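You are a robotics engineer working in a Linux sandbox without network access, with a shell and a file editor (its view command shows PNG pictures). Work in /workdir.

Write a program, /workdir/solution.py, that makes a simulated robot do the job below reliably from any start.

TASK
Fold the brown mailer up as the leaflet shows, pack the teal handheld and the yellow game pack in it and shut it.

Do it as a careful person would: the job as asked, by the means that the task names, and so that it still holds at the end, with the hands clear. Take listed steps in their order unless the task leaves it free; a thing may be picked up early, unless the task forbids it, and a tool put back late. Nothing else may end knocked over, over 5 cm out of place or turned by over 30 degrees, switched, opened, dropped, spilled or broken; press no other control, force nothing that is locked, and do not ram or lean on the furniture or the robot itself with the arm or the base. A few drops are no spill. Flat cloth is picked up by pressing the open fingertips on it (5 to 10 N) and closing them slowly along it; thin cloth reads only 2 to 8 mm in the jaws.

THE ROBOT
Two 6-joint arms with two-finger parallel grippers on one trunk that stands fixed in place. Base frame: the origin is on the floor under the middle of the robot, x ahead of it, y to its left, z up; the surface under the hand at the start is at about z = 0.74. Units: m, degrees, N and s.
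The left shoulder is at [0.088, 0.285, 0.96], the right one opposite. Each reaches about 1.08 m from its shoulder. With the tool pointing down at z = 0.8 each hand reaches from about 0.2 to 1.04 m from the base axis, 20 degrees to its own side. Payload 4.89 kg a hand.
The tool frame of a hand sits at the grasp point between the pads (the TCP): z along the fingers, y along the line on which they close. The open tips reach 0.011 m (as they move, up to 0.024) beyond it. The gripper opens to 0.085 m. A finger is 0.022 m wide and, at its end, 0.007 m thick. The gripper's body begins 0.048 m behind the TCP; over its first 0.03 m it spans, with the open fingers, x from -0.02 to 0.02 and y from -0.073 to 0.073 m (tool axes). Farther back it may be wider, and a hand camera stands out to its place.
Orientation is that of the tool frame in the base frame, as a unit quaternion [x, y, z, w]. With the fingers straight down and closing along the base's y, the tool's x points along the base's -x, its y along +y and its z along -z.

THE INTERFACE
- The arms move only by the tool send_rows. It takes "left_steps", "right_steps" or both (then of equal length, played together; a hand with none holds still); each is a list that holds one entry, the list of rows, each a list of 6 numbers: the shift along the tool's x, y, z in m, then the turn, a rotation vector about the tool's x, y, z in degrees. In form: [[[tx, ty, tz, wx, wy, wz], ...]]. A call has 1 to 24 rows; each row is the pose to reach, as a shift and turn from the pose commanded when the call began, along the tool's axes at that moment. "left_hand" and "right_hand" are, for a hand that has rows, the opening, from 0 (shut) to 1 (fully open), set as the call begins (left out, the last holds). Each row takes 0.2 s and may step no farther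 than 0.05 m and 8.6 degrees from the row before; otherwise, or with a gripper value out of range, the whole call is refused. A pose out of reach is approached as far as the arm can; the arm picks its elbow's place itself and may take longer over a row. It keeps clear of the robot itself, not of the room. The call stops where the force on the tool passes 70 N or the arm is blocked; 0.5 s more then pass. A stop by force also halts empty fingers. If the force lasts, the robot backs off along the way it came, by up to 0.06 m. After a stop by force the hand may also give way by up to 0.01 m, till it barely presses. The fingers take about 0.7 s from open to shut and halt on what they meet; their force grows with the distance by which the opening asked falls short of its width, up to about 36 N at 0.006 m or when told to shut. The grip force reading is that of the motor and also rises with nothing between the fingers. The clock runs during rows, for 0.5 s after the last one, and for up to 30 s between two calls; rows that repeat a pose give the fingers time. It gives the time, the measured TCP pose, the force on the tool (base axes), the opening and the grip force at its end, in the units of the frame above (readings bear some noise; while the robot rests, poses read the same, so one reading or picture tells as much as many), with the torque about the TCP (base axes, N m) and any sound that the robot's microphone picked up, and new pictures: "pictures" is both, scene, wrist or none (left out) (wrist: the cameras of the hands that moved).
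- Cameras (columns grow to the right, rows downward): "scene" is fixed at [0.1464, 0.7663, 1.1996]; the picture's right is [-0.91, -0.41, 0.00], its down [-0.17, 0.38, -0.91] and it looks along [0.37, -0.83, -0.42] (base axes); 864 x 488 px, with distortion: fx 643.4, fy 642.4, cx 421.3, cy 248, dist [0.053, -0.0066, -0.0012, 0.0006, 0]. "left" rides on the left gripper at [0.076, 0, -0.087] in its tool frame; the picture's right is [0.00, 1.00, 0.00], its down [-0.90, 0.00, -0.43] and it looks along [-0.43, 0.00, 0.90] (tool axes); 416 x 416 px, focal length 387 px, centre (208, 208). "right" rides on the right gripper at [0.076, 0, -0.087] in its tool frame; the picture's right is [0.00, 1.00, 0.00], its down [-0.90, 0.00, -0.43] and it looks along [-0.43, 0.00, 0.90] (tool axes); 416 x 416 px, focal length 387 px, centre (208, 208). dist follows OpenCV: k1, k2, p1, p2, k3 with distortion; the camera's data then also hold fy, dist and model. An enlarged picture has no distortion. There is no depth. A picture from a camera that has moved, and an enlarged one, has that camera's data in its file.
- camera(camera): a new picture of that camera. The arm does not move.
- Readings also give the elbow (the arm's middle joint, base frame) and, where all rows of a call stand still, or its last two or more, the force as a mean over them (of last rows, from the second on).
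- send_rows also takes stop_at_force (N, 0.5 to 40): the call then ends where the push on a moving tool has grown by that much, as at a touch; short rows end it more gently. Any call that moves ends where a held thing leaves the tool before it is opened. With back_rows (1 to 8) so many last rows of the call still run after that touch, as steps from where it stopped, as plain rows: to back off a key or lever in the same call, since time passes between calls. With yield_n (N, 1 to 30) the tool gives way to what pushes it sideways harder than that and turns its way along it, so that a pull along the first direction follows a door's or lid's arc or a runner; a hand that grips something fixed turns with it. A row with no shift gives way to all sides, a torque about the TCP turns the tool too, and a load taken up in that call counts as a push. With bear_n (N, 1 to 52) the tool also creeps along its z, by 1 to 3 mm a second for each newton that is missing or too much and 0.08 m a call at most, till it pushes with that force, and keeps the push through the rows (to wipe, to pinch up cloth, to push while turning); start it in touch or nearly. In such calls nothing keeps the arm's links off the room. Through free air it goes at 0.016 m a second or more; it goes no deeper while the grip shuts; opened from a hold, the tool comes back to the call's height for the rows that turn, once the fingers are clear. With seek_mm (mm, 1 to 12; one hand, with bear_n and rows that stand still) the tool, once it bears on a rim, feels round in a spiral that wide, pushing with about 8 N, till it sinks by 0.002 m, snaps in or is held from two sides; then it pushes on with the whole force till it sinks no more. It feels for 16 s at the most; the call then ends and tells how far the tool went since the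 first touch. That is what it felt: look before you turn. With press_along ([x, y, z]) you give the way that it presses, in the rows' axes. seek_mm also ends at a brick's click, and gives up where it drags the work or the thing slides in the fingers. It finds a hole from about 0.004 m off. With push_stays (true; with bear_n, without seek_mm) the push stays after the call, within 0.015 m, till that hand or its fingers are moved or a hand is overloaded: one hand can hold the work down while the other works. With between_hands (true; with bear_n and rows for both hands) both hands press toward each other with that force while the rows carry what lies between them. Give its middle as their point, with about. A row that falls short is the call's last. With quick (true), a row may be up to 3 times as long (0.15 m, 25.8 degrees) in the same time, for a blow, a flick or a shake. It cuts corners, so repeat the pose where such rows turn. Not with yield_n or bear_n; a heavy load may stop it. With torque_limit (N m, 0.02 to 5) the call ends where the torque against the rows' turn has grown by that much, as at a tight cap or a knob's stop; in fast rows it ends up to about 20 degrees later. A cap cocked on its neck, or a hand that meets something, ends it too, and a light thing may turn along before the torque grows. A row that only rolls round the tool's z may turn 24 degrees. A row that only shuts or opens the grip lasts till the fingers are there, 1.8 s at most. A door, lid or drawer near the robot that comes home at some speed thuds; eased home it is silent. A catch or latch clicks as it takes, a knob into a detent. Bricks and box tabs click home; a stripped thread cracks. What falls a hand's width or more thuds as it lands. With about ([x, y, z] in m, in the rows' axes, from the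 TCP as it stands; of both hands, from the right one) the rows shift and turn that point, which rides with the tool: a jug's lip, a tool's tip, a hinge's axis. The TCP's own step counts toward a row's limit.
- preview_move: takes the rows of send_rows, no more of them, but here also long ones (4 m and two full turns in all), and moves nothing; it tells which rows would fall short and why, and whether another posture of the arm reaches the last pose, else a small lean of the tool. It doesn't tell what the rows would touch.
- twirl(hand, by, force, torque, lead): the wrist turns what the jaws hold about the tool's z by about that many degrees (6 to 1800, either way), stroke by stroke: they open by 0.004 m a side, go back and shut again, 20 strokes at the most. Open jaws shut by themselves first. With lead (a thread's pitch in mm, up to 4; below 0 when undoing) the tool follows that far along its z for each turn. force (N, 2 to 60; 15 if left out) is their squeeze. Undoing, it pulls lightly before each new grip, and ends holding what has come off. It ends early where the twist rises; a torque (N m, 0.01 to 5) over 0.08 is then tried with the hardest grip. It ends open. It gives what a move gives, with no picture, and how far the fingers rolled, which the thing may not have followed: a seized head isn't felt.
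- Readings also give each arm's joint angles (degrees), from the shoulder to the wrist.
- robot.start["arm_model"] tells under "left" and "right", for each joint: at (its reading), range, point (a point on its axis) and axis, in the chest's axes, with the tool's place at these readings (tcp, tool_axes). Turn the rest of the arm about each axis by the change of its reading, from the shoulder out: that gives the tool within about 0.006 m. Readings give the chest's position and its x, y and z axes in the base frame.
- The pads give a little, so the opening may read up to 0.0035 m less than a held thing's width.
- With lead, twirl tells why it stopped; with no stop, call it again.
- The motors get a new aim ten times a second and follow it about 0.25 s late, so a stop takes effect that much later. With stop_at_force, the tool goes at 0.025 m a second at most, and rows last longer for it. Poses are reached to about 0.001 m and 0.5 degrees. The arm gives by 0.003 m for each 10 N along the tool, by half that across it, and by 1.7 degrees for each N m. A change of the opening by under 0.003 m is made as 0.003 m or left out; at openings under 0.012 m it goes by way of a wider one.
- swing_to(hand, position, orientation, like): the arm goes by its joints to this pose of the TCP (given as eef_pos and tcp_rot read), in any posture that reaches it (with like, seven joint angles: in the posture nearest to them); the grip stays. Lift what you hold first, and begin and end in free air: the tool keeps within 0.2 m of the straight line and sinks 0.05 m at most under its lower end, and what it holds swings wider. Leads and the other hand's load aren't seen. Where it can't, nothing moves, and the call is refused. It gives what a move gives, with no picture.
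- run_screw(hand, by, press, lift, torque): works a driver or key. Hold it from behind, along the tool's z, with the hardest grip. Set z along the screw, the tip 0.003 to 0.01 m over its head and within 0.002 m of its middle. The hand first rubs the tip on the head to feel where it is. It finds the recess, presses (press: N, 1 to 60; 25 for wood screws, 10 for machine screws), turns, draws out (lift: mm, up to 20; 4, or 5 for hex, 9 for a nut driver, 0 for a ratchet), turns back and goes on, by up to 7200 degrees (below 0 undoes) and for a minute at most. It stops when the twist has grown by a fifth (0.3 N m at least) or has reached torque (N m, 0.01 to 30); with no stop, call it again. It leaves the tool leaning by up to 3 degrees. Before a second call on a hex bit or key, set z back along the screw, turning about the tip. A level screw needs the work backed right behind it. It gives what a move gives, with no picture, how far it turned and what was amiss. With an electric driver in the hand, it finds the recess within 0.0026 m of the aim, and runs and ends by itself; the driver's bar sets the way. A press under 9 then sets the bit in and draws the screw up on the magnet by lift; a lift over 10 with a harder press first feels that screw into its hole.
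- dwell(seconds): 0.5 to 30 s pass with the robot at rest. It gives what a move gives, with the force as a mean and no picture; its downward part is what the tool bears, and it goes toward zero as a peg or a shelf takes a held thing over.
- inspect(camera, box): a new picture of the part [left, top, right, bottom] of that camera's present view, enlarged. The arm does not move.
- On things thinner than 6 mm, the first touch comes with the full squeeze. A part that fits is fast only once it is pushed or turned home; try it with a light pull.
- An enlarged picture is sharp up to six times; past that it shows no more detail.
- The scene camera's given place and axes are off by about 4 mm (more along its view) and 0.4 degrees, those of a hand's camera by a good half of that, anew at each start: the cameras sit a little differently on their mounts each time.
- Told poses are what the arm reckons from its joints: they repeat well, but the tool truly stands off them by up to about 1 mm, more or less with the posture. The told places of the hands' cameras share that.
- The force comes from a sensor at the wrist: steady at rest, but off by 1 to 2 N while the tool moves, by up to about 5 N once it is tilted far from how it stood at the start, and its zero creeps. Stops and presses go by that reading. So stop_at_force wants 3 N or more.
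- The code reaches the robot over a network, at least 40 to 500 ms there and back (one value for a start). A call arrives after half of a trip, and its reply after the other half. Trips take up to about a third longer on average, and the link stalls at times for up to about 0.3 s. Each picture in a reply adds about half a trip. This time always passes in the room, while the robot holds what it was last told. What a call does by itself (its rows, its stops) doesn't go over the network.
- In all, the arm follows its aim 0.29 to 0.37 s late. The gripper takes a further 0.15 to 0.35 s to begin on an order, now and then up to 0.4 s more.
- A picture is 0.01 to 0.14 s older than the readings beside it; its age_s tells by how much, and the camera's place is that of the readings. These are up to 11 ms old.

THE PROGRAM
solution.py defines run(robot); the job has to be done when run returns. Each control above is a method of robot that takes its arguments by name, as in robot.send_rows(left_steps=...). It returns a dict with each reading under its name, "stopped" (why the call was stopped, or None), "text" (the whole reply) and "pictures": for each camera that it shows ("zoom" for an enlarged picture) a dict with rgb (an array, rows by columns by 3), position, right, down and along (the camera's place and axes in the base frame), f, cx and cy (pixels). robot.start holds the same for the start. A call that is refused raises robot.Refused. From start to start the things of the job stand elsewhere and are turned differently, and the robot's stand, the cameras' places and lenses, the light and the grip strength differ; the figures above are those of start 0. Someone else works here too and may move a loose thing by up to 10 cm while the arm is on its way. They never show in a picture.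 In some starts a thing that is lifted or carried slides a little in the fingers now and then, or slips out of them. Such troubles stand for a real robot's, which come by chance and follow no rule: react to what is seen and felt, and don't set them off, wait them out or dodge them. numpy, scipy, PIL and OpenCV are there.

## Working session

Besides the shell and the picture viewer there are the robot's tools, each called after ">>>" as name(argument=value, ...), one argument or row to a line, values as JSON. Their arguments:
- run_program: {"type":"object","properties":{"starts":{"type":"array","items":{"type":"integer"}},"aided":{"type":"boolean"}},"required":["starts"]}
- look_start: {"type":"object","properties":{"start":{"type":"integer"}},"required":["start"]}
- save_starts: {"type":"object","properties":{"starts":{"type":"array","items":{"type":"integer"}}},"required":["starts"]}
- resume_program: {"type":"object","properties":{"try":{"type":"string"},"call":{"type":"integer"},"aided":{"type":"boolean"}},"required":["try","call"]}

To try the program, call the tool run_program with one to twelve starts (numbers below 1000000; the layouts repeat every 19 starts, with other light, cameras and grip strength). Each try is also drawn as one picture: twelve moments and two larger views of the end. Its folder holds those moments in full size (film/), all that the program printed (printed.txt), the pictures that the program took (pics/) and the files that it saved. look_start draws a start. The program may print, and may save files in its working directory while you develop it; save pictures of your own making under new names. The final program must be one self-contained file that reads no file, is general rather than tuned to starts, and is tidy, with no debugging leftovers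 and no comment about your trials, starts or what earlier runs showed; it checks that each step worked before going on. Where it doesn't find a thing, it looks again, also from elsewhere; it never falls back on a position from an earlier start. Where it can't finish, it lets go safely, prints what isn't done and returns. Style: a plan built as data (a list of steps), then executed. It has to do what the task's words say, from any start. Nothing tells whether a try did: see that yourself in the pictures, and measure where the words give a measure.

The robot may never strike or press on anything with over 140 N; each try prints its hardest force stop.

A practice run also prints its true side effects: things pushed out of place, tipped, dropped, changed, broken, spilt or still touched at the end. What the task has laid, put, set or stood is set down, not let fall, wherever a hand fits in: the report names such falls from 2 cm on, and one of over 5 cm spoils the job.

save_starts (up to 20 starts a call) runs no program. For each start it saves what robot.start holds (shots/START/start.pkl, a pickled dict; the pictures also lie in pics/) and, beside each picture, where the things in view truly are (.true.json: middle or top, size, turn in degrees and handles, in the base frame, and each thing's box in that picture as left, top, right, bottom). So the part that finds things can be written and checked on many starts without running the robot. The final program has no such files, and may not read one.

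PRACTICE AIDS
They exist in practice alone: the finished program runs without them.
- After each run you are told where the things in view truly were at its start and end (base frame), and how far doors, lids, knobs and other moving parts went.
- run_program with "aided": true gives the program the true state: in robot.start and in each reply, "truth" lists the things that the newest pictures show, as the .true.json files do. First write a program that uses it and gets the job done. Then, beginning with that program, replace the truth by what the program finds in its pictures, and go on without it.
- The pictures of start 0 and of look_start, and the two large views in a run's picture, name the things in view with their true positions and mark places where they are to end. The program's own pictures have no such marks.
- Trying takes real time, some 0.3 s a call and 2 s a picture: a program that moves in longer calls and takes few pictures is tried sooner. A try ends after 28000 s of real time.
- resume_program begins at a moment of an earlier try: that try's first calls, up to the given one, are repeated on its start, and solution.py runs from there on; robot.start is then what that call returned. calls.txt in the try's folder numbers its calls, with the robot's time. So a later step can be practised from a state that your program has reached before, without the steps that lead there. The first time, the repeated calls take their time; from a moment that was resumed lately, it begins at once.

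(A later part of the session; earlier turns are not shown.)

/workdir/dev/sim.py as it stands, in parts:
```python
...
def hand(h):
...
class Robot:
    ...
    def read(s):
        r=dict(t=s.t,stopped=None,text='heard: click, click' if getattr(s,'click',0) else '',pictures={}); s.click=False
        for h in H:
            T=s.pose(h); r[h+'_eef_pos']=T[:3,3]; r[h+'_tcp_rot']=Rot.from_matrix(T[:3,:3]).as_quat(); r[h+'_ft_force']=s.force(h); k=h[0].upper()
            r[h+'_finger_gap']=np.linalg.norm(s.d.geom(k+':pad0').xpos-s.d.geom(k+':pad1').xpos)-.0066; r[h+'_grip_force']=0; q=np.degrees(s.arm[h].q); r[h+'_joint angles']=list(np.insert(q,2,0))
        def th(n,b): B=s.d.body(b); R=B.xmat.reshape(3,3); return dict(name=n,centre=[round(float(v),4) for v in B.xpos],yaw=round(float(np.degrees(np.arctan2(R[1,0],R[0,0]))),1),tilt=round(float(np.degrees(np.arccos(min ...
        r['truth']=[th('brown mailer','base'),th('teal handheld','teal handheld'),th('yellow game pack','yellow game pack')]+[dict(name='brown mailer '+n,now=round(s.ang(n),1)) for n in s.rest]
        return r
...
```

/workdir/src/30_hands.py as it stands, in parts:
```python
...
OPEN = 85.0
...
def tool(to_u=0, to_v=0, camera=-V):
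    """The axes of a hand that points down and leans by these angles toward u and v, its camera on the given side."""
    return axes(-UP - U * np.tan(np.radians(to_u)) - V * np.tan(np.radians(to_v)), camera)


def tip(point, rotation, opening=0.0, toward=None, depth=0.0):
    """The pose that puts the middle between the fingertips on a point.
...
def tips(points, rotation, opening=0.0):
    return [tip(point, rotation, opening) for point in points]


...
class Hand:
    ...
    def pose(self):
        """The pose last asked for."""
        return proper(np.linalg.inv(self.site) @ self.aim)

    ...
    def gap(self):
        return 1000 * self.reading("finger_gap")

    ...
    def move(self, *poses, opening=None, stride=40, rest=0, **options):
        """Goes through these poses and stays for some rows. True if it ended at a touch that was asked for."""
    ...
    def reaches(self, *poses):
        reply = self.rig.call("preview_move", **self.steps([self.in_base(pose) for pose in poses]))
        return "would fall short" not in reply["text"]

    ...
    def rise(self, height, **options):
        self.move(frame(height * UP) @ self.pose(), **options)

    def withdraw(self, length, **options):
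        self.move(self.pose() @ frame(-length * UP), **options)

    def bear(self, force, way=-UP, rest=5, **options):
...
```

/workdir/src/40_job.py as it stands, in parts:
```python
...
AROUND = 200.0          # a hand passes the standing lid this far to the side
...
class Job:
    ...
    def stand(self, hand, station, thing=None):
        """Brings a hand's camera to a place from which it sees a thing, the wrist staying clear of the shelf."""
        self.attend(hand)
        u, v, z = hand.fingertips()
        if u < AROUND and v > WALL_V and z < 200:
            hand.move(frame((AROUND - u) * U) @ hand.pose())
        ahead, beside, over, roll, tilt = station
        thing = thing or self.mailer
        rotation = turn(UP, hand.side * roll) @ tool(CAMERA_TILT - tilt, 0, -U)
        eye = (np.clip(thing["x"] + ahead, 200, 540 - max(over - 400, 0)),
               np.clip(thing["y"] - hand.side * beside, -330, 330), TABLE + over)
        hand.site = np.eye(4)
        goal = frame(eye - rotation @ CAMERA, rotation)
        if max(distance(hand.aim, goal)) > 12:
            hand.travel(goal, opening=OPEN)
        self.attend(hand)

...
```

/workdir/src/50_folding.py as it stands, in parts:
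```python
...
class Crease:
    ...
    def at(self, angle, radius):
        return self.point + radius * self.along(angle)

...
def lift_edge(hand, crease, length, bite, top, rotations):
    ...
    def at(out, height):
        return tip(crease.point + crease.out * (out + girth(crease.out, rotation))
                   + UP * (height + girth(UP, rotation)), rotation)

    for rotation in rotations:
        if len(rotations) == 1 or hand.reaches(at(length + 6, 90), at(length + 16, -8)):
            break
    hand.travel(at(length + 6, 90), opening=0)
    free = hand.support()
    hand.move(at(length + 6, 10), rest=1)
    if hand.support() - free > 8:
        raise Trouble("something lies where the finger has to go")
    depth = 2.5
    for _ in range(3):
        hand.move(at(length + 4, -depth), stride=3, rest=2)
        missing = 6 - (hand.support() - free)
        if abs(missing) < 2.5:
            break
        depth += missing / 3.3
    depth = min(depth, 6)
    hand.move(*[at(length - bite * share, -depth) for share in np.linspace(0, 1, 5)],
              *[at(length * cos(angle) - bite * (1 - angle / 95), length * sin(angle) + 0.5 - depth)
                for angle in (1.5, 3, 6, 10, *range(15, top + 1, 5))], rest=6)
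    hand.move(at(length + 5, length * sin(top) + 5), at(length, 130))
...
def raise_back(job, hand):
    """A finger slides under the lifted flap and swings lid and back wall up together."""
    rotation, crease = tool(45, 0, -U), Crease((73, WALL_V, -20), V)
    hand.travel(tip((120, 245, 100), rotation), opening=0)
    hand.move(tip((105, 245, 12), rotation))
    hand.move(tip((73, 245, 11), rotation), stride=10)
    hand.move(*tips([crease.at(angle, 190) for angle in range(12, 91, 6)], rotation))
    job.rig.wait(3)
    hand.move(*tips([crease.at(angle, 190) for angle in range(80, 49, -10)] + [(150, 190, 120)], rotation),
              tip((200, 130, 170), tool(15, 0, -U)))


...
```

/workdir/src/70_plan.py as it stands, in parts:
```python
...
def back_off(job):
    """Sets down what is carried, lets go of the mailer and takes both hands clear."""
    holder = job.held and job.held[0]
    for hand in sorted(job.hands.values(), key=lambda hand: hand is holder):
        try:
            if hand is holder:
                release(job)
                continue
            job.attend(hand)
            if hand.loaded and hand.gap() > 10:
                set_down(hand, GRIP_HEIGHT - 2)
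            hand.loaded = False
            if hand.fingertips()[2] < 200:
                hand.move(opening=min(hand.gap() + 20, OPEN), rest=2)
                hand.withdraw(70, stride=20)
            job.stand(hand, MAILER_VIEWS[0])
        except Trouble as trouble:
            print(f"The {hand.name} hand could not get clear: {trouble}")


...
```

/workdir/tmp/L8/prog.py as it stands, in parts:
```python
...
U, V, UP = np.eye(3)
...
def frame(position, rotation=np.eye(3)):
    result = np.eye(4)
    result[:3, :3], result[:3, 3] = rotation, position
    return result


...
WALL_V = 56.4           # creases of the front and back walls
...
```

```bash
cd /workdir; ls runs | tail -12; cat runs/054_start21/log.txt | cut -c1-220 | sed -n 1,75p
```

```text
051_start4
052_start0
052_start17
052_start2
053_start2
054_start21
054_start22
054_start27
054_start28
054_start31
054_start36
055_start0
== find the blank and the things to pack
  #2 2s l 4 tip [ 456.  160. 1099.] F [ 0.7  0.3 -0.1] g85.3 other -0
  #4 7s l 15 tip [ 465.  145. 1052.] F [0.1 0.5 0.1] g85.3 other -1
  #6 10s l 9 tip [ 315.  117. 1034.] F [0.6 0.  0. ] g85.3 other -0
  #8 12s r 5 tip [ 455. -160. 1099.] F [ 0.3 -0.2 -0.8] g85.3 other 0
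  #10 16s r 15 tip [ 465. -144. 1052.] F [-0.4  0.  -0.5] g85.3 other -0
  #12 19s r 9 tip [ 316. -118. 1034.] F [ 0.  -0.1 -1.3] g85.3 other 0
==>  @509,-120,131 h(2.5 -5.5 -1.5) g(2.4 0.6 -1.1)
== make room for the folding
==>  @509,-120,131 h(2.5 -5.5 -1.5) g(2.4 0.6 -1.1)
== lift the lid's edge
  #14 23s r 5 tip [ 406. -236. 1036.] F [-0.2  0.1 -0.3] g85.3 other 0
  #15 27s l 14 tip [ 61.  -22.1 137.9] F [-0.8 -0.4  0.9] g0.0 other -1
  look 7 r x1 moved 0.6 err (0.8 0.8 -0.1) lid=-0/-0 flap=0/-0 back=-1/-0 front=0/0
  #17 30s l 8 tip [  0.8 -27.3   8.7] F [-0.1 -0.4  0.3] g0.0 other -0
  #18 32s l 6 tip [  0.9 -27.1   4.2] F [ 6.4  1.  40.4] g0.0 other -0
  look 8 r x1 moved 0.3 err (1.0 0.9 -0.2) lid=0/-0 flap=0/-0 back=-1/-0 front=0/0
  #20 preview right hand would fall short: row 2 (row 2: the arm would meet the robot's body; short by 0.063 m and 0.0 degrees; another posture of the arm reaches t
  #21 preview every row is in reach
  #22 38s r 15 tip [  0.9 290.3  93.5] F [ 0.4  0.2 -0.9] g0.0 other 40
  #23 40s r 4 tip [  0.1 289.   13. ] F [ 0.4  0.  -1.2] g0.0 other 41
  #24 42s r 7 tip [  2.  286.6   3.7] F [ 1.1 -0.9  0.6] g0.0 other 3 stopped in row 7 (right hand): the force on the tool passed its limit at 70 N (the readings are from after the stop); the commanded pose is now the me
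==> FAILED @510,-120,131 
  #25 45s r 3 tip [  0.9 286.6   3.2] F [ 0.7  0.3 -0.3] g20.0 other 2
  #26 47s r 4 tip [ 18.9 287.1  70.4] F [ 0.3 -0.4 -1.5] g20.0 other 1
  #27 49s r 5 tip [200.8 286.7  69.9] F [-0.2 -0.1 -1.4] g20.0 other 2
  #28 53s r 15 tip [ 407. -236. 1035.] F [-0.7 -0.2 -0.2] g85.3 other 2
  #29 54s l 1 tip [  0.  -27.5  16.9] F [-0.8 -0.8  0. ] g0.0 other -0
  #30 56s l 5 tip [ 63.8 -23.  134.4] F [-0.9 -0.6  0.1] g0.0 other -1
  #31 59s l 14 tip [ 402.    2. 1029.] F [ 0.1  0.  -0.1] g85.3 other -0
== lift the lid's edge
  look 9 r x1 moved 9.7 err (0.5 0.4 0.1) lid=1/0 flap=0/-0 back=-1/-0 front=0/0
  #33 64s l 14 tip [ 60.1 -21.9 138.7] F [ 0.1 -0.2  0.5] g0.0 other -0
  look 10 r x1 moved 0.1 err (0.4 0.4 0.1) lid=0/0 flap=0/-0 back=-1/-0 front=0/0
  #35 67s l 8 tip [  0.  -27.9   9.4] F [-0.3 -0.4  0.7] g0.0 other -1
  #36 69s l 6 tip [  0.  -28.    4.4] F [ 9.8  3.4 40.8] g0.0 other -1
  look 11 r x1 moved 0.3 err (0.7 0.4 0.0) lid=1/0 flap=0/-0 back=-1/-0 front=0/0
  #38 preview right hand would fall short: row 2 (row 2: the arm would meet the robot's body; short by 0.051 m and 0.0 degrees; no clear posture reaches the last po
  #39 preview every row is in reach
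  #40 75s r 15 tip [ -0.1 288.7  93.3] F [-0.3 -0.3 -0.7] g0.0 other 41
  #41 76s r 4 tip [  0.2 289.1  12.7] F [ 0.3 -0.  -0.7] g0.0 other 40
  #42 78s r 7 tip [  3.8 286.3   8.1] F [ 7.6 -5.3  5. ] g0.0 other 4 stopped in row 7 (right hand): the force on the tool passed its limit at 70 N (the readings are from after the stop); the commanded pose is now the me
==> FAILED @517,-114,131 
  #43 81s r 3 tip [  1.1 287.6   2.9] F [0.2 0.6 3.6] g20.0 other 3
  #44 82s r 4 tip [ 19.1 287.2  70.2] F [ 0.3 -0.3 -1.1] g20.0 other 3
  #45 85s r 5 tip [199.4 287.3  69. ] F [ 0.4  0.  -1.3] g20.0 other 3
  #46 89s r 15 tip [ 412. -229. 1031.] F [-0.5  0.3 -0.9] g85.3 other 3
  #47 90s l 1 tip [  0.2 -27.4  16.5] F [-0.4 -0.6  0.3] g0.0 other -1
  #48 92s l 5 tip [ 63.2 -22.2 134.1] F [-0.9 -0.8  0.3] g0.0 other -1
  #49 96s l 14 tip [ 408.    7. 1029.] F [0.5 0.2 0.2] g85.3 other -0
== lift the lid's edge
  look 12 r x1 moved 7.6 err (1.0 0.2 -0.5) lid=1/0 flap=0/-0 back=-1/-0 front=0/0
  #51 100s l 14 tip [ 60.6 -23.1 139.6] F [-0.4 -1.   0.3] g0.0 other -0
  look 13 r x1 moved 0.1 err (1.1 0.3 -0.5) lid=1/0 flap=0/-0 back=-1/-0 front=0/0
  #53 103s l 8 tip [  0.4 -27.5   8.6] F [-0.3 -0.7  1. ] g0.0 other -1
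  #54 105s l 6 tip [  0.1 -27.8   4.2] F [ 6.5  1.9 40.2] g0.0 other -1
  look 14 r x1 moved 0.3 err (1.3 0.2 -0.5) lid=1/0 flap=0/-0 back=-1/0 front=0/0
  #56 preview right hand would fall short: row 2 (row 2: the arm would meet the robot's body; short by 0.037 m and 0.0 degrees; no clear posture reaches the last po
  #57 preview every row is in reach
  #58 111s r 15 tip [  0.4 287.9  92. ] F [ 0.2  0.3 -1. ] g0.0 other 41
  #59 112s r 3 tip [ -0.2 288.9  13.4] F [-0.1  0.4 -1. ] g0.0 other 40
  #60 114s r 7 tip [  0.9 287.3   3.3] F [ 0.1  0.6 -0.7] g0.0 other 4 stopped in row 6 (right hand): the force on the tool passed its limit at 70 N (the readings are from after the stop); the commanded pose is now the m
==> FAILED @522,-110,131 
  #61 117s r 3 tip [  0.7 287.7   3.2] F [0.4 2.5 0.3] g20.0 other 5
  #62 118s r 4 tip [ 18.9 287.5  70.3] F [ 0.2  0.1 -0.9] g20.0 other 5
  #63 121s r 5 tip [198.9 287.   71.6] F [ 1.  -0.1 -0.3] g20.0 other 5
  #64 126s r 15 tip [ 419. -225. 1036.] F [ 0.2  0.3 -0.5] g85.3 other 5
  #65 127s l 1 tip [  0.1 -28.   15.6] F [-0.8 -0.6  0.1] g0.0 other -0
  #66 129s l 5 tip [ 63.  -23.7 133. ] F [-1.1 -0.4  0.2] g0.0 other -0
  #67 132s l 14 tip [ 416.   11. 1028.] F [ 0.8 -0.2 -0.1] g85.3 other -0
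```

```bash
cd /workdir; cat runs/054_start27/log.txt | cut -c1-220 | sed -n 14,70p; cat dev/reach.py; cat loc.sh lsum.sh; cat dev/layouts.py | head -30
```

```text
  #16 25s r 8 tip [ -0.5 -28.6   9.1] F [ 0.3  1.5 -0.2] g0.0 other -0
  #17 27s r 6 tip [ -0.3 -28.4   4.7] F [-3.3 -5.2 38.2] g0.0 other -0
  look 8 l x1 moved 0.1 err (-0.2 1.0 0.3) lid=-1/-0 flap=-1/-0 back=1/-0 front=0/0
  #19 preview every row is in reach
  #20 33s l 24 tip [ -0.6 288.7  91.7] F [ 0.3 -0.7  0.2] g0.0 other 38
  #21 34s l 1 tip [ -0.6 288.8  91.7] F [ 0.4 -0.9  0.3] g0.0 other 38
  #22 35s l 4 tip [ -0.4 288.5   9.6] F [-0.1 -0.5  0.8] g0.0 other 39
  #23 37s l 7 tip [ -0.5 287.2  -0.4] F [ 0.6 -0.6  4.9] g0.0 other 41
  #24 42s l 21 tip [ -0.7 244.9 104.3] F [-1.7  6.6  3.9] g0.0 other 41
  #25 44s l 3 tip [  0.5 282.8 129.5] F [ 0.  -0.2  0.2] g0.0 other 42
  #26 46s l 5 tip [199.  283.1 129. ] F [-0.6 -0.2  0.5] g0.0 other 41
  #27 52s l 24 tip [ 267.   76. 1036.] F [-1.3  0.  -0.9] g85.2 other 41
  #28 53s l 1 tip [ 267.   76. 1036.] F [-1.1 -0.2 -0.9] g85.2 other 41
  look 9 l x1 moved 0.6 err (0.0 1.2 0.4) lid=9/11 flap=-1/1 back=1/-0 front=0/0
==>  @336,-40,306 
== raise the back wall
  #30 59s l 24 tip [119.1 244.2  99. ] F [ 2.6 -2.5  0.5] g0.0 other 42
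  #31 60s l 1 tip [119.1 244.5  98.9] F [ 2.7 -2.5  0.4] g0.0 other 41
  #32 61s l 3 tip [105.3 244.7  12.6] F [ 3.  -2.2  0.3] g0.0 other 41
  #33 63s l 4 tip [ 73.2 244.5  11.6] F [ 4.  -1.9 -0.1] g0.0 other 41
  #34 66s l 14 tip [ 74.1  56.4 170.8] F [ 3.6 -1.   0.4] g0.0 other 41
  #35 70s r 0 tip [  0.2 -27.5   4.6] F [-3.  -4.8 40.8] g0.0 other 0
  #36 72s l 11 tip [110.6 184.1 122.8] F [ 2.5 -1.7  0.1] g0.0 other 41 left hand out of reach, approached as far as the arm can: row 6 (row 6: the arm would meet the robot's body; short by 0.04 m and 0.0 degrees)
==> FAILED @336,-40,306 
  #37 74s l 3 tip [110.8 183.7 122.9] F [ 2.2 -1.6  0. ] g20.1 other 41
  #38 75s l 4 tip [111.2 183.3 123. ] F [ 2.2 -1.8  0. ] g20.1 other 41 left hand out of reach, approached as far as the arm can: row 1 (row 1: the arm would meet the robot's body; short by 0.016 m and 0.0 degrees)
  #39 76s r 1 tip [  0.3 -27.2   6.1] F [0.  3.6 3.2] g0.0 other 0
  #40 78s r 5 tip [ 60.4 -23.5 123.9] F [ 0.3  1.5 -1.1] g0.0 other 0
  #41 80s r 7 tip [ 266. -156. 1020.] F [ 0.7  0.8 -0.6] g85.2 other -0
== raise the back wall
  #42 82s l 3 tip [112.1 183.2 123.8] F [ 2.9 -2.2 -0.4] g20.1 other -0 left hand out of reach, approached as far as the arm can: row 1 (row 1: the arm would meet the robot's body; short by 0.03 m and 0.0 degrees)
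==> FAILED @336,-40,306 
  #43 84s l 3 tip [113.1 183.2 124.8] F [ 2.8 -2.1 -0.3] g39.9 other -0
  #44 84s l 4 tip [113.9 183.3 125.7] F [ 2.9 -2.4 -0.3] g39.9 other -0 left hand out of reach, approached as far as the arm can: row 1 (row 1: the arm would meet the robot's body; short by 0.016 m and 0.0 degrees)
  #45 86s r 2 tip [ 267. -155. 1037.] F [0.  0.7 0.4] g85.2 other -0
== raise the back wall
  #46 87s l 3 tip [113.9 183.3 125.7] F [ 3.  -2.2 -0.3] g39.9 other 0 left hand out of reach, approached as far as the arm can: row 1 (row 1: the arm would meet the robot's body; short by 0.029 m and 0.0 degrees)
==> FAILED @336,-40,306 
  #47 88s l 3 tip [116.4 183.3 128.2] F [ 2.9 -2.4 -0.2] g60.0 other 0
  #48 89s l 4 tip [116.4 183.3 128.2] F [ 2.8 -2.  -0.2] g60.0 other 0 left hand out of reach, approached as far as the arm can: row 1 (row 1: the arm would meet the robot's body; short by 0.018 m and 0.0 degrees)
"""max elbow angle per move for mailer places; usage: reach.py X Y [X Y ...]"""
import sys,pickle,glob,numpy as np
sys.path.insert(0,'/workdir/dev'); import sim
ns={}; exec(''.join(open(f).read() for f in sorted(glob.glob('/workdir/src/*.py'))),ns); globals().update({k:v for k,v in ns.items() if k!='__name__'})
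st=pickle.load(open('/workdir/shots/4/start.pkl','rb')); REC=pickle.load(open('/workdir/tmp/rec.pkl','rb'))
def elbow(T,side):
    # distance from the shoulder to the first wrist joint (UR5e geometry), as an elbow angle
    z=T[:3,2]; wc=T[:3,3]-z*242; d=wc[:2]-np.array([60,-420*side]); r=np.hypot(*d)
    if r<136: return 180
    a=np.arctan2(d[1],d[0])-side*np.arcsin(133.3/r); n=np.array([-np.sin(a),np.cos(a),0]); f=np.array([np.cos(a),np.sin(a),0])
    w=np.cross(n,z); w/=np.linalg.norm(w); w*=np.sign(w@f) if abs(w@f)>1e-3 else 1
    p=wc-w*99.7-n*side*133.3-np.array([60,-420*side,960]); D=np.linalg.norm(p)
    return 180-np.degrees(np.arccos(np.clip((425**2+392.2**2-D**2)/(2*425*392.2),-1,1)))
if __name__=='__main__':
  P=np.array(sys.argv[1:],float).reshape(-1,2); out={}
  for r in REC:
    if r['fn'] in('stand','hover_over','pick_up') or r['step'].startswith(('find',"lift the lid","raise","bring")): continue
    m=r['mailer']
    for i,(X,Y) in enumerate(P):
        M=frame((X-m['x'],Y-m['y'],0)); e=max(elbow(M@T,r['side']) for T in r['rows']); k=(r['step'][:26],r['side'],r['code'])
        out.setdefault(k,np.zeros(len(P)))[i]=max(out.get(k,np.zeros(len(P)))[i],e)
  print(P.astype(int).tolist())
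  for k,v in out.items():
    if v.max()>154: print(v.round().astype(int),*k)
#!/bin/bash
# loc.sh START|sN ["extra python"] : local stand-in run of the debug build
cd /workdir; export OUT=tmp/L$1; mkdir -p $OUT; export FROM=${1#s}; export OMP_NUM_THREADS=1 OPENBLAS_NUM_THREADS=1
(cat src/*.py dev/debug.py; echo "$2") > $OUT/prog.py; python3 dev/sim.py $1 $OUT/prog.py $3 2>&1 | cut -c1-230
#!/bin/bash
# summary of local runs: flagged steps only
cd /workdir; for s in "$@"; do awk -v s=$s '/^#/{step=$0} /FAILED|^Trying|^Not done|^The |Error|Traceback|^t=/{print s": "substr($0,1,170)} /near:.*(UNREACH|shelf|leaflet|ELBOW|platform|FOLDED|table|handheld=|pack=|~[LR]:[a-z0-9]*=(-|[0-9] |1[0-4] ))/{n=split($0,a," "); o=""; for(i=1;i<=n;i++) if(a[i]~/UNREACH|shelf|leaflet|ELBOW|platform|FOLDED|table|handheld=|pack=|~[LR]:[a-z0-9]*=(-|[0-9]$|1[0-4]$)/) o=o" "a[i]; print s": "substr(step,1,56) o}' tmp/loc$s.txt; done
import json,glob,numpy as np,cv2,sys
sys.path.insert(0,'/workdir/dev'); from rect import *
def truth(n):
    T={}
    for f in glob.glob(f'/workdir/shots/{n}/pics/*.true.json'):
        t=json.load(open(f)); t=t.get('things',t) if isinstance(t,dict) else t
        for x in t: T[x['name']]=x
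    return T
if __name__=='__main__':
  out=[]
  for n in range(19):
    S=0.3; x,y=np.meshgrid(np.arange(1050,100,-1/S),np.arange(550,-550,-1/S),indexing='ij')
    P=np.stack([x/1000,y/1000,np.full(x.shape,0.741)],-1); im=np.zeros(x.shape+(3,),np.uint8)
    for cam in ('left','right','scene'):
        c=load(f'/workdir/shots/{n}/pics/000_{cam}'); m=project(c,P).astype(np.float32)
        ok=((P-c['position'])@np.array(c['along'])>0.05)&(m[...,0]>0)&(m[...,1]>0)&(m[...,0]<c['rgb'].shape[1]-1)&(m[...,1]<c['rgb'].shape[0]-1)
        r=cv2.remap(c['rgb'],m[...,0],m[...,1],cv2.INTER_LINEAR); im[ok]=r[ok]
    for gx in range(200,1001,200): cv2.line(im,(0,int((1050-gx)*S)),(8,int((1050-gx)*S)),(255,0,0),1)
    cv2.putText(im,str(n),(10,15),0,0.5,(255,0,0),2); out.append(im)
  out.append(out[0]*0)
  cv2.imwrite('/workdir/tmp/v.png',np.vstack([np.hstack(out[i:i+5]) for i in range(0,20,5)])[:,:,::-1])
```

```bash
cd /workdir; cp -r src src_bak_0445; python3 - <<'P'
import re
def sub(f,a,b):
    s=open(f).read(); assert s.count(a)==1,(f,a,s.count(a)); open(f,'w').write(s.replace(a,b))
# 1. gentle table contact
sub('src/50_folding.py','''    depth = 2.5
    for _ in range(3):
        hand.move(at(length + 4, -depth), stride=3, rest=2)
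''','''    hand.move(at(length + 4, 4), stride=3)
    depth = 2.5
    for _ in range(3):
        hand.move(at(length + 4, -depth), stride=0.7, rest=2)      # slowly, for the table is hard
''')
# 2. retreat
sub('src/50_folding.py','''    hand.move(*tips([crease.at(angle, 190) for angle in range(80, 49, -10)] + [(150, 190, 120)], rotation),
              tip((200, 130, 170), tool(15, 0, -U)))
''','''    hand.move(*tips([crease.at(angle, 190) for angle in range(80, 49, -10)], rotation),
              tip((105, 190, 122), tool(35, 0, -U)), tip((150, 190, 135), tool(15, 0, -U)),
              tip((AROUND, 150, 170), tool(camera=-U)))
''')
sub('src/30_hands.py','''    def withdraw(self, length, **options):
        self.move(self.pose() @ frame(-length * UP), **options)
''','''    def retreat(self, pose, **options):
        """Goes to this pose or, if the arm can't get there, straight up."""
        self.move(pose if self.reaches(pose) else frame(120 * UP) @ self.pose(), **options)
''')
sub('src/40_job.py','''            hand.move(frame((AROUND - u) * U) @ hand.pose())''','''            hand.retreat(frame((AROUND - u) * U) @ hand.pose())''')
sub('src/40_job.py','''if u < AROUND and v > WALL_V and z < 200:''','''if u < AROUND - 10 and v > WALL_V and z < 200:''')
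sub('src/70_plan.py','''                hand.move(opening=min(hand.gap() + 20, OPEN), rest=2)
                hand.withdraw(70, stride=20)
''','''                hand.rise(6)
                hand.move(opening=min(hand.gap() + 20, OPEN), rest=2)
                hand.retreat(hand.pose() @ frame(-70 * UP), stride=20)
''')
P
grep -n "withdraw" src/*.py dev/debug.py; cat dev/events.py; cat tmp/exp.py; grep -n "pack the handheld" -A45 runs/054_start31/log.txt | cut -c1-200 | head -70
```

```text
import sys,pickle,numpy as np
for run in sys.argv[1:]:
    S=pickle.load(open(f'/workdir/runs/{run}/shots.pkl','rb')); last={}; o=[]
    for i,s in enumerate(S):
        for k in ('teal handheld','yellow game pack','brown mailer'):
            t=s['truth'].get(k)
            if not t: continue
            p=np.r_[np.array(t['centre'])*1e3,t['yaw']]
            if k in last and np.linalg.norm(p[:2]-last[k][0][:2])>12: o.append('%s #%d-%d %s>%s t%s'%(k.split()[1],last[k][1],s['call'],last[k][0].round().astype(int).tolist(),p.round().astype(int).tolist(),t.get('tilt')))
            if 'seen' not in s or k in s['seen'] or k not in last: last[k]=p,s['call']
    print(run,*o,sep='\n   ')

def where(job, hand, tag):
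    job.stand(hand, INTO_MAILER[0]); hand.view(); M=np.linalg.inv(on_table(job.mailer))
    print(tag, *[(carry(M, np.array(TRUTH[k]["centre"])*1e3), TRUTH[k]["yaw"], TRUTH[k]["tilt"]) for k in ("teal handheld","yellow game pack")])
def exp(job, hand):
    where(job, hand, "start")
    for at, to, force in (((0,1),(0,24),4), ((0,24),(-10,-10),8)):
        job.attend(hand); r = tool()
        hand.travel(tip((*at, 90), r), opening=0); hand.move(tip((*at, 30), r))
        print(hand.move(tip((*at, 10), r), stop_at_force=3), hand.fingertips(), hand.support())
        hand.move(frame((to[0]-at[0], to[1]-at[1], 0)) @ hand.pose(), stride=3, bear_n=force, rest=2); print(hand.fingertips(), hand.reading("ft_force"))
        hand.rise(80); where(job, hand, "dragged")
    release(job); hand = job.hands[LEFT]; hover_over(job, hand, GAME_PACK); r = tool(camera=-U)
    hand.move(tip((0,0,30), r), opening=0, rest=2); print(hand.move(tip((0,0,8), r), stop_at_force=3), hand.fingertips())
    hand.move(frame((0, 40, 0)) @ hand.pose(), stride=3, bear_n=5, rest=2); print(hand.fingertips(), hand.reading("ft_force"))
    hand.rise(120); hand.view(); print(TRUTH["yellow game pack"])
make_plan = lambda: [Step("exp", exp, fixed(RIGHT))]; TRIES = 1
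298:== pack the handheld
299-  #267 576s l 3 tip [ 93.5 -15.    4.3] F [0.9 1.1 3.4] g34.8 other -0
300-  #268 578s l 5 tip [117.4 -27.2 130.3] F [-0.3 -0.5 -0.4] g34.1 other 0
301-  #269 581s l 8 tip [161.    9.8 173.6] F [-1.  -1.3  0.2] g0.0 other -0
302-  look 47 r x1 moved 0.8 err (0.3 -0.8 0.0) lid=-29/-30 flap=68/66 front=89/90
303-  #271 583s l 7 tip [91.9  4.5 69.4] F [-0.4 -1.1  0.4] g0.0 other 0
304-  #272 585s l 6 tip [90.2  4.9 63.2] F [ 3.  -6.6 30.6] g0.0 other -0
305-  look 48 r x1 moved 0.4 err (0.1 -1.0 0.1) lid=-29/-30 flap=68/66 front=89/90
306-  #274 588s r 9 tip [268.2 111.2 147.8] F [ 0.7  0.1 -1.1] g85.2 other 31
307-  #275 592s r 14 tip [ -0.8   0.5 138.2] F [-0.3  0.3 -0.3] g85.2 other 30
308-  #277 594s r 4 tip [ 0.6  0.2 38.5] F [-0.4 -0.4 -0.6] g68.4 other 31
309-  #278 596s r 1 tip [ 0.7  0.2 10.6] F [-1.   0.   0.1] g68.4 other 31
310-  #279 598s r 5 tip [ 0.6 -0.2  7.1] F [-1.3 -0.8  1.1] g52.0 other 32
311-  #280 600s r 4 tip [ 0.6 -0.1 84. ] F [-0.3  0.3 -1.8] g52.0 other 30
312-  #281 602s r 14 tip [187.6 -64.3  80.7] F [ 0.1  0.  -0.6] g0.0 other 34 stopped in row 7 (right hand): the held thing left the tool; the commanded pose is now the measured one
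313-==> FAILED @464,29,-91 h? g(0.5 0.2 -0.7)
314-  #282 604s r 3 tip [187.5 -64.6  80.7] F [ 0.4  0.1 -0.1] g20.0 other 34
315-  #283 605s r 4 tip [187.3 -64.9 150.5] F [ 1.2  0.1 -1. ] g20.0 other 34
316-  #284 608s r 7 tip [ 361.  -87. 1036.] F [ 0.  -0.5  0.3] g85.2 other 31
317-  #285 609s l 1 tip [88.9  5.2 65.2] F [0.3 0.5 3. ] g0.0 other 0
318-  #286 610s l 5 tip [157.2  10.  177. ] F [-0.7 -1.  -0.2] g0.0 other 0
319-  #287 613s l 10 tip [ 360.  142. 1020.] F [-0.4  0.   0.2] g84.8 other 0
320:== pack the handheld
321-  #288 615s l 6 tip [457.  77. 995.] F [ 0.3 -0.3  0. ] g84.8 other 0
322-  #290 617s l 5 tip [469.  19. 994.] F [ 0.   0.5 -1.2] g84.8 other 0
323-  #292 620s l 6 tip [ 439.    9. 1019.] F [ 0.3 -0.1 -0.4] g84.8 other 0
324-  #294 622s l 8 tip [ 361.  145. 1036.] F [-0.6 -0.9 -0.1] g84.8 other 0
325-  #295 625s l 9 tip [ 499.  189. 1099.] F [ 0.  -0.8 -0.8] g84.8 other 1
326-  #297 628s l 9 tip [ 361.  145. 1036.] F [-0.3 -0.7  0.3] g84.8 other 0
327-  #298 631s r 9 tip [ 500. -130. 1100.] F [-0.7  0.2 -1. ] g85.2 other -0
328-  #300 634s r 9 tip [ 360.  -87. 1036.] F [-0.1 -0.4  0. ] g85.2 other 0
329-  #301 637s l 10 tip [160.7   9.1 193.4] F [-0.6 -1.6  0.5] g0.0 other -0
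330-  look 55 r x1 moved 1.3 err (-0.3 -0.6 -0.1) lid=-29/-30 flap=67/66 front=89/90
331-  #303 640s l 8 tip [91.6  5.6 69.8] F [-0.6 -1.8  0.5] g0.0 other 0
332-  #304 642s l 6 tip [89.3  5.7 63.1] F [ 2.7 -7.3 31. ] g0.0 other 0
333-  look 56 r x1 moved 0.3 err (-0.0 -0.6 -0.1) lid=-29/-30 flap=67/66 front=89/90
334-  #306 645s r 9 tip [  0.6   0.5 137.6] F [-0.4 -0.  -0.2] g85.2 other 31
335-  #308 648s r 4 tip [-0.5 -0.1 37.5] F [0.4 0.3 0.5] g68.0 other 31
336-  #309 650s r 1 tip [-0.4 -0.6 10.2] F [ 1.  -0.  -0.1] g68.0 other 31
337-  #310 652s r 5 tip [-0.2 -0.4  6.8] F [-0.7 -0.9  2.2] g52.0 other 31
338-  #311 654s r 4 tip [-0.5 -0.2 83.8] F [-0.2 -0.2 -1.8] g52.0 other 31
339-  #312 657s r 13 tip [ 0.8  0.9 83.2] F [-0.5 -0.8 -1.6] g52.0 other 31
340-  #313 661s r 2 tip [ 0.5  0.5 17.3] F [ 0.3 -0.2 -1.3] g52.0 other 31 stopped in row 2 (right hand): the force on the tool changed by as much as was asked; the commanded pose now lies on the row'
341-  #314 663s r 4 tip [ 0.   0.8 19.2] F [ 0.4 -2.3 -0.7] g58.8 other 30
342-  #315 665s r 4 tip [ 0.7  0.8 83.8] F [ 0.9 -0.6 -0.8] g59.2 other 30
343-  #316 666s r 3 tip [  0.2 -65.  154.4] F [ 0.5  0.2 -0.1] g59.2 other 30
344-  #317 668s r 4 tip [457. -19. 996.] F [-0.6 -0.2 -1.1] g85.2 other 30
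345-==>  @465,28,-91 h(-0.1 1.6 0.1) g(0.5 0.2 -0.7)
346-== slide the handheld to the back wall
347-  #319 671s r 11 tip [ -0.9 -42.4  89.3] F [ 1.  -1.1 -0.3] g0.0 other 31
348-  #320 672s r 2 tip [ -1.2 -42.7  32.4] F [ 0.2 -0.3 -0.1] g0.0 other 31
349-  #321 674s r 1 tip [ -0.9 -42.3  11.4] F [ 0.4 -0.1 -0.2] g0.0 other 32
350-  #322 676s r 1 tip [-0.6 -9.1 10.9] F [-0.1 -1.1 -0.7] g0.0 other 30 stopped in row 1 (right hand): the force on the tool changed by as much as was asked; the commanded pose now lies on the row's
351-  #323 678s r 5 tip [ -1.7 -50.9 150. ] F [ 0.4 -0.6 -1.3] g0.0 other 35
352-  #324 681s r 11 tip [457. -19. 996.] F [-0.4  0.8 -0.7] g85.2 other 35
353-==>  @465,28,-91 h(1.0 1.2 -0.5) g(0.5 0.2 -0.7)
354-== pack the game pack
355-  #326 682s l 1 tip [88.1  6.  65.2] F [0.3 0.2 2.9] g0.0 other -1
356-  #327 684s l 5 tip [156.7   9.8 175.8] F [-0.5 -1.7  0.3] g0.0 other -1
357-  #328 687s l 10 tip [ 361.  141. 1019.] F [-0.2 -0.4  0. ] g84.8 other -0
358-  #329 688s l 2 tip [ 362.  144. 1036.] F [-1.1 -0.3 -0.1] g84.8 other -1
359-  #330 692s r 13 tip [159.5  10.1 193.3] F [0.4 0.8 1.6] g0.0 other 0
360-  look 60 l x1 moved 2.6 err (1.7 -1.8 -0.3) lid=-29/-30 flap=67/66 front=89/90
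361-  #332 695s r 8 tip [92.2  5.1 68.9] F [-0.4  0.4  2. ] g0.0 other 0
362-  #333 697s r 6 tip [90.9  5.9 62.5] F [ 7.2 -3.3 29.9] g0.0 other -0
363-  look 61 l x1 moved 0.9 err (1.7 -1.3 -0.5) lid=-29/-30 flap=67/66 front=89/90
364-  #335 700s l 11 tip [232.6 217.6 147.4] F [-0.1 -0.6 -0.1] g84.8 other 30
365-  #336 703s l 8 tip [ -0.2  -0.5 137.7] F [-0.3  0.3  0.3] g84.8 other 31
```

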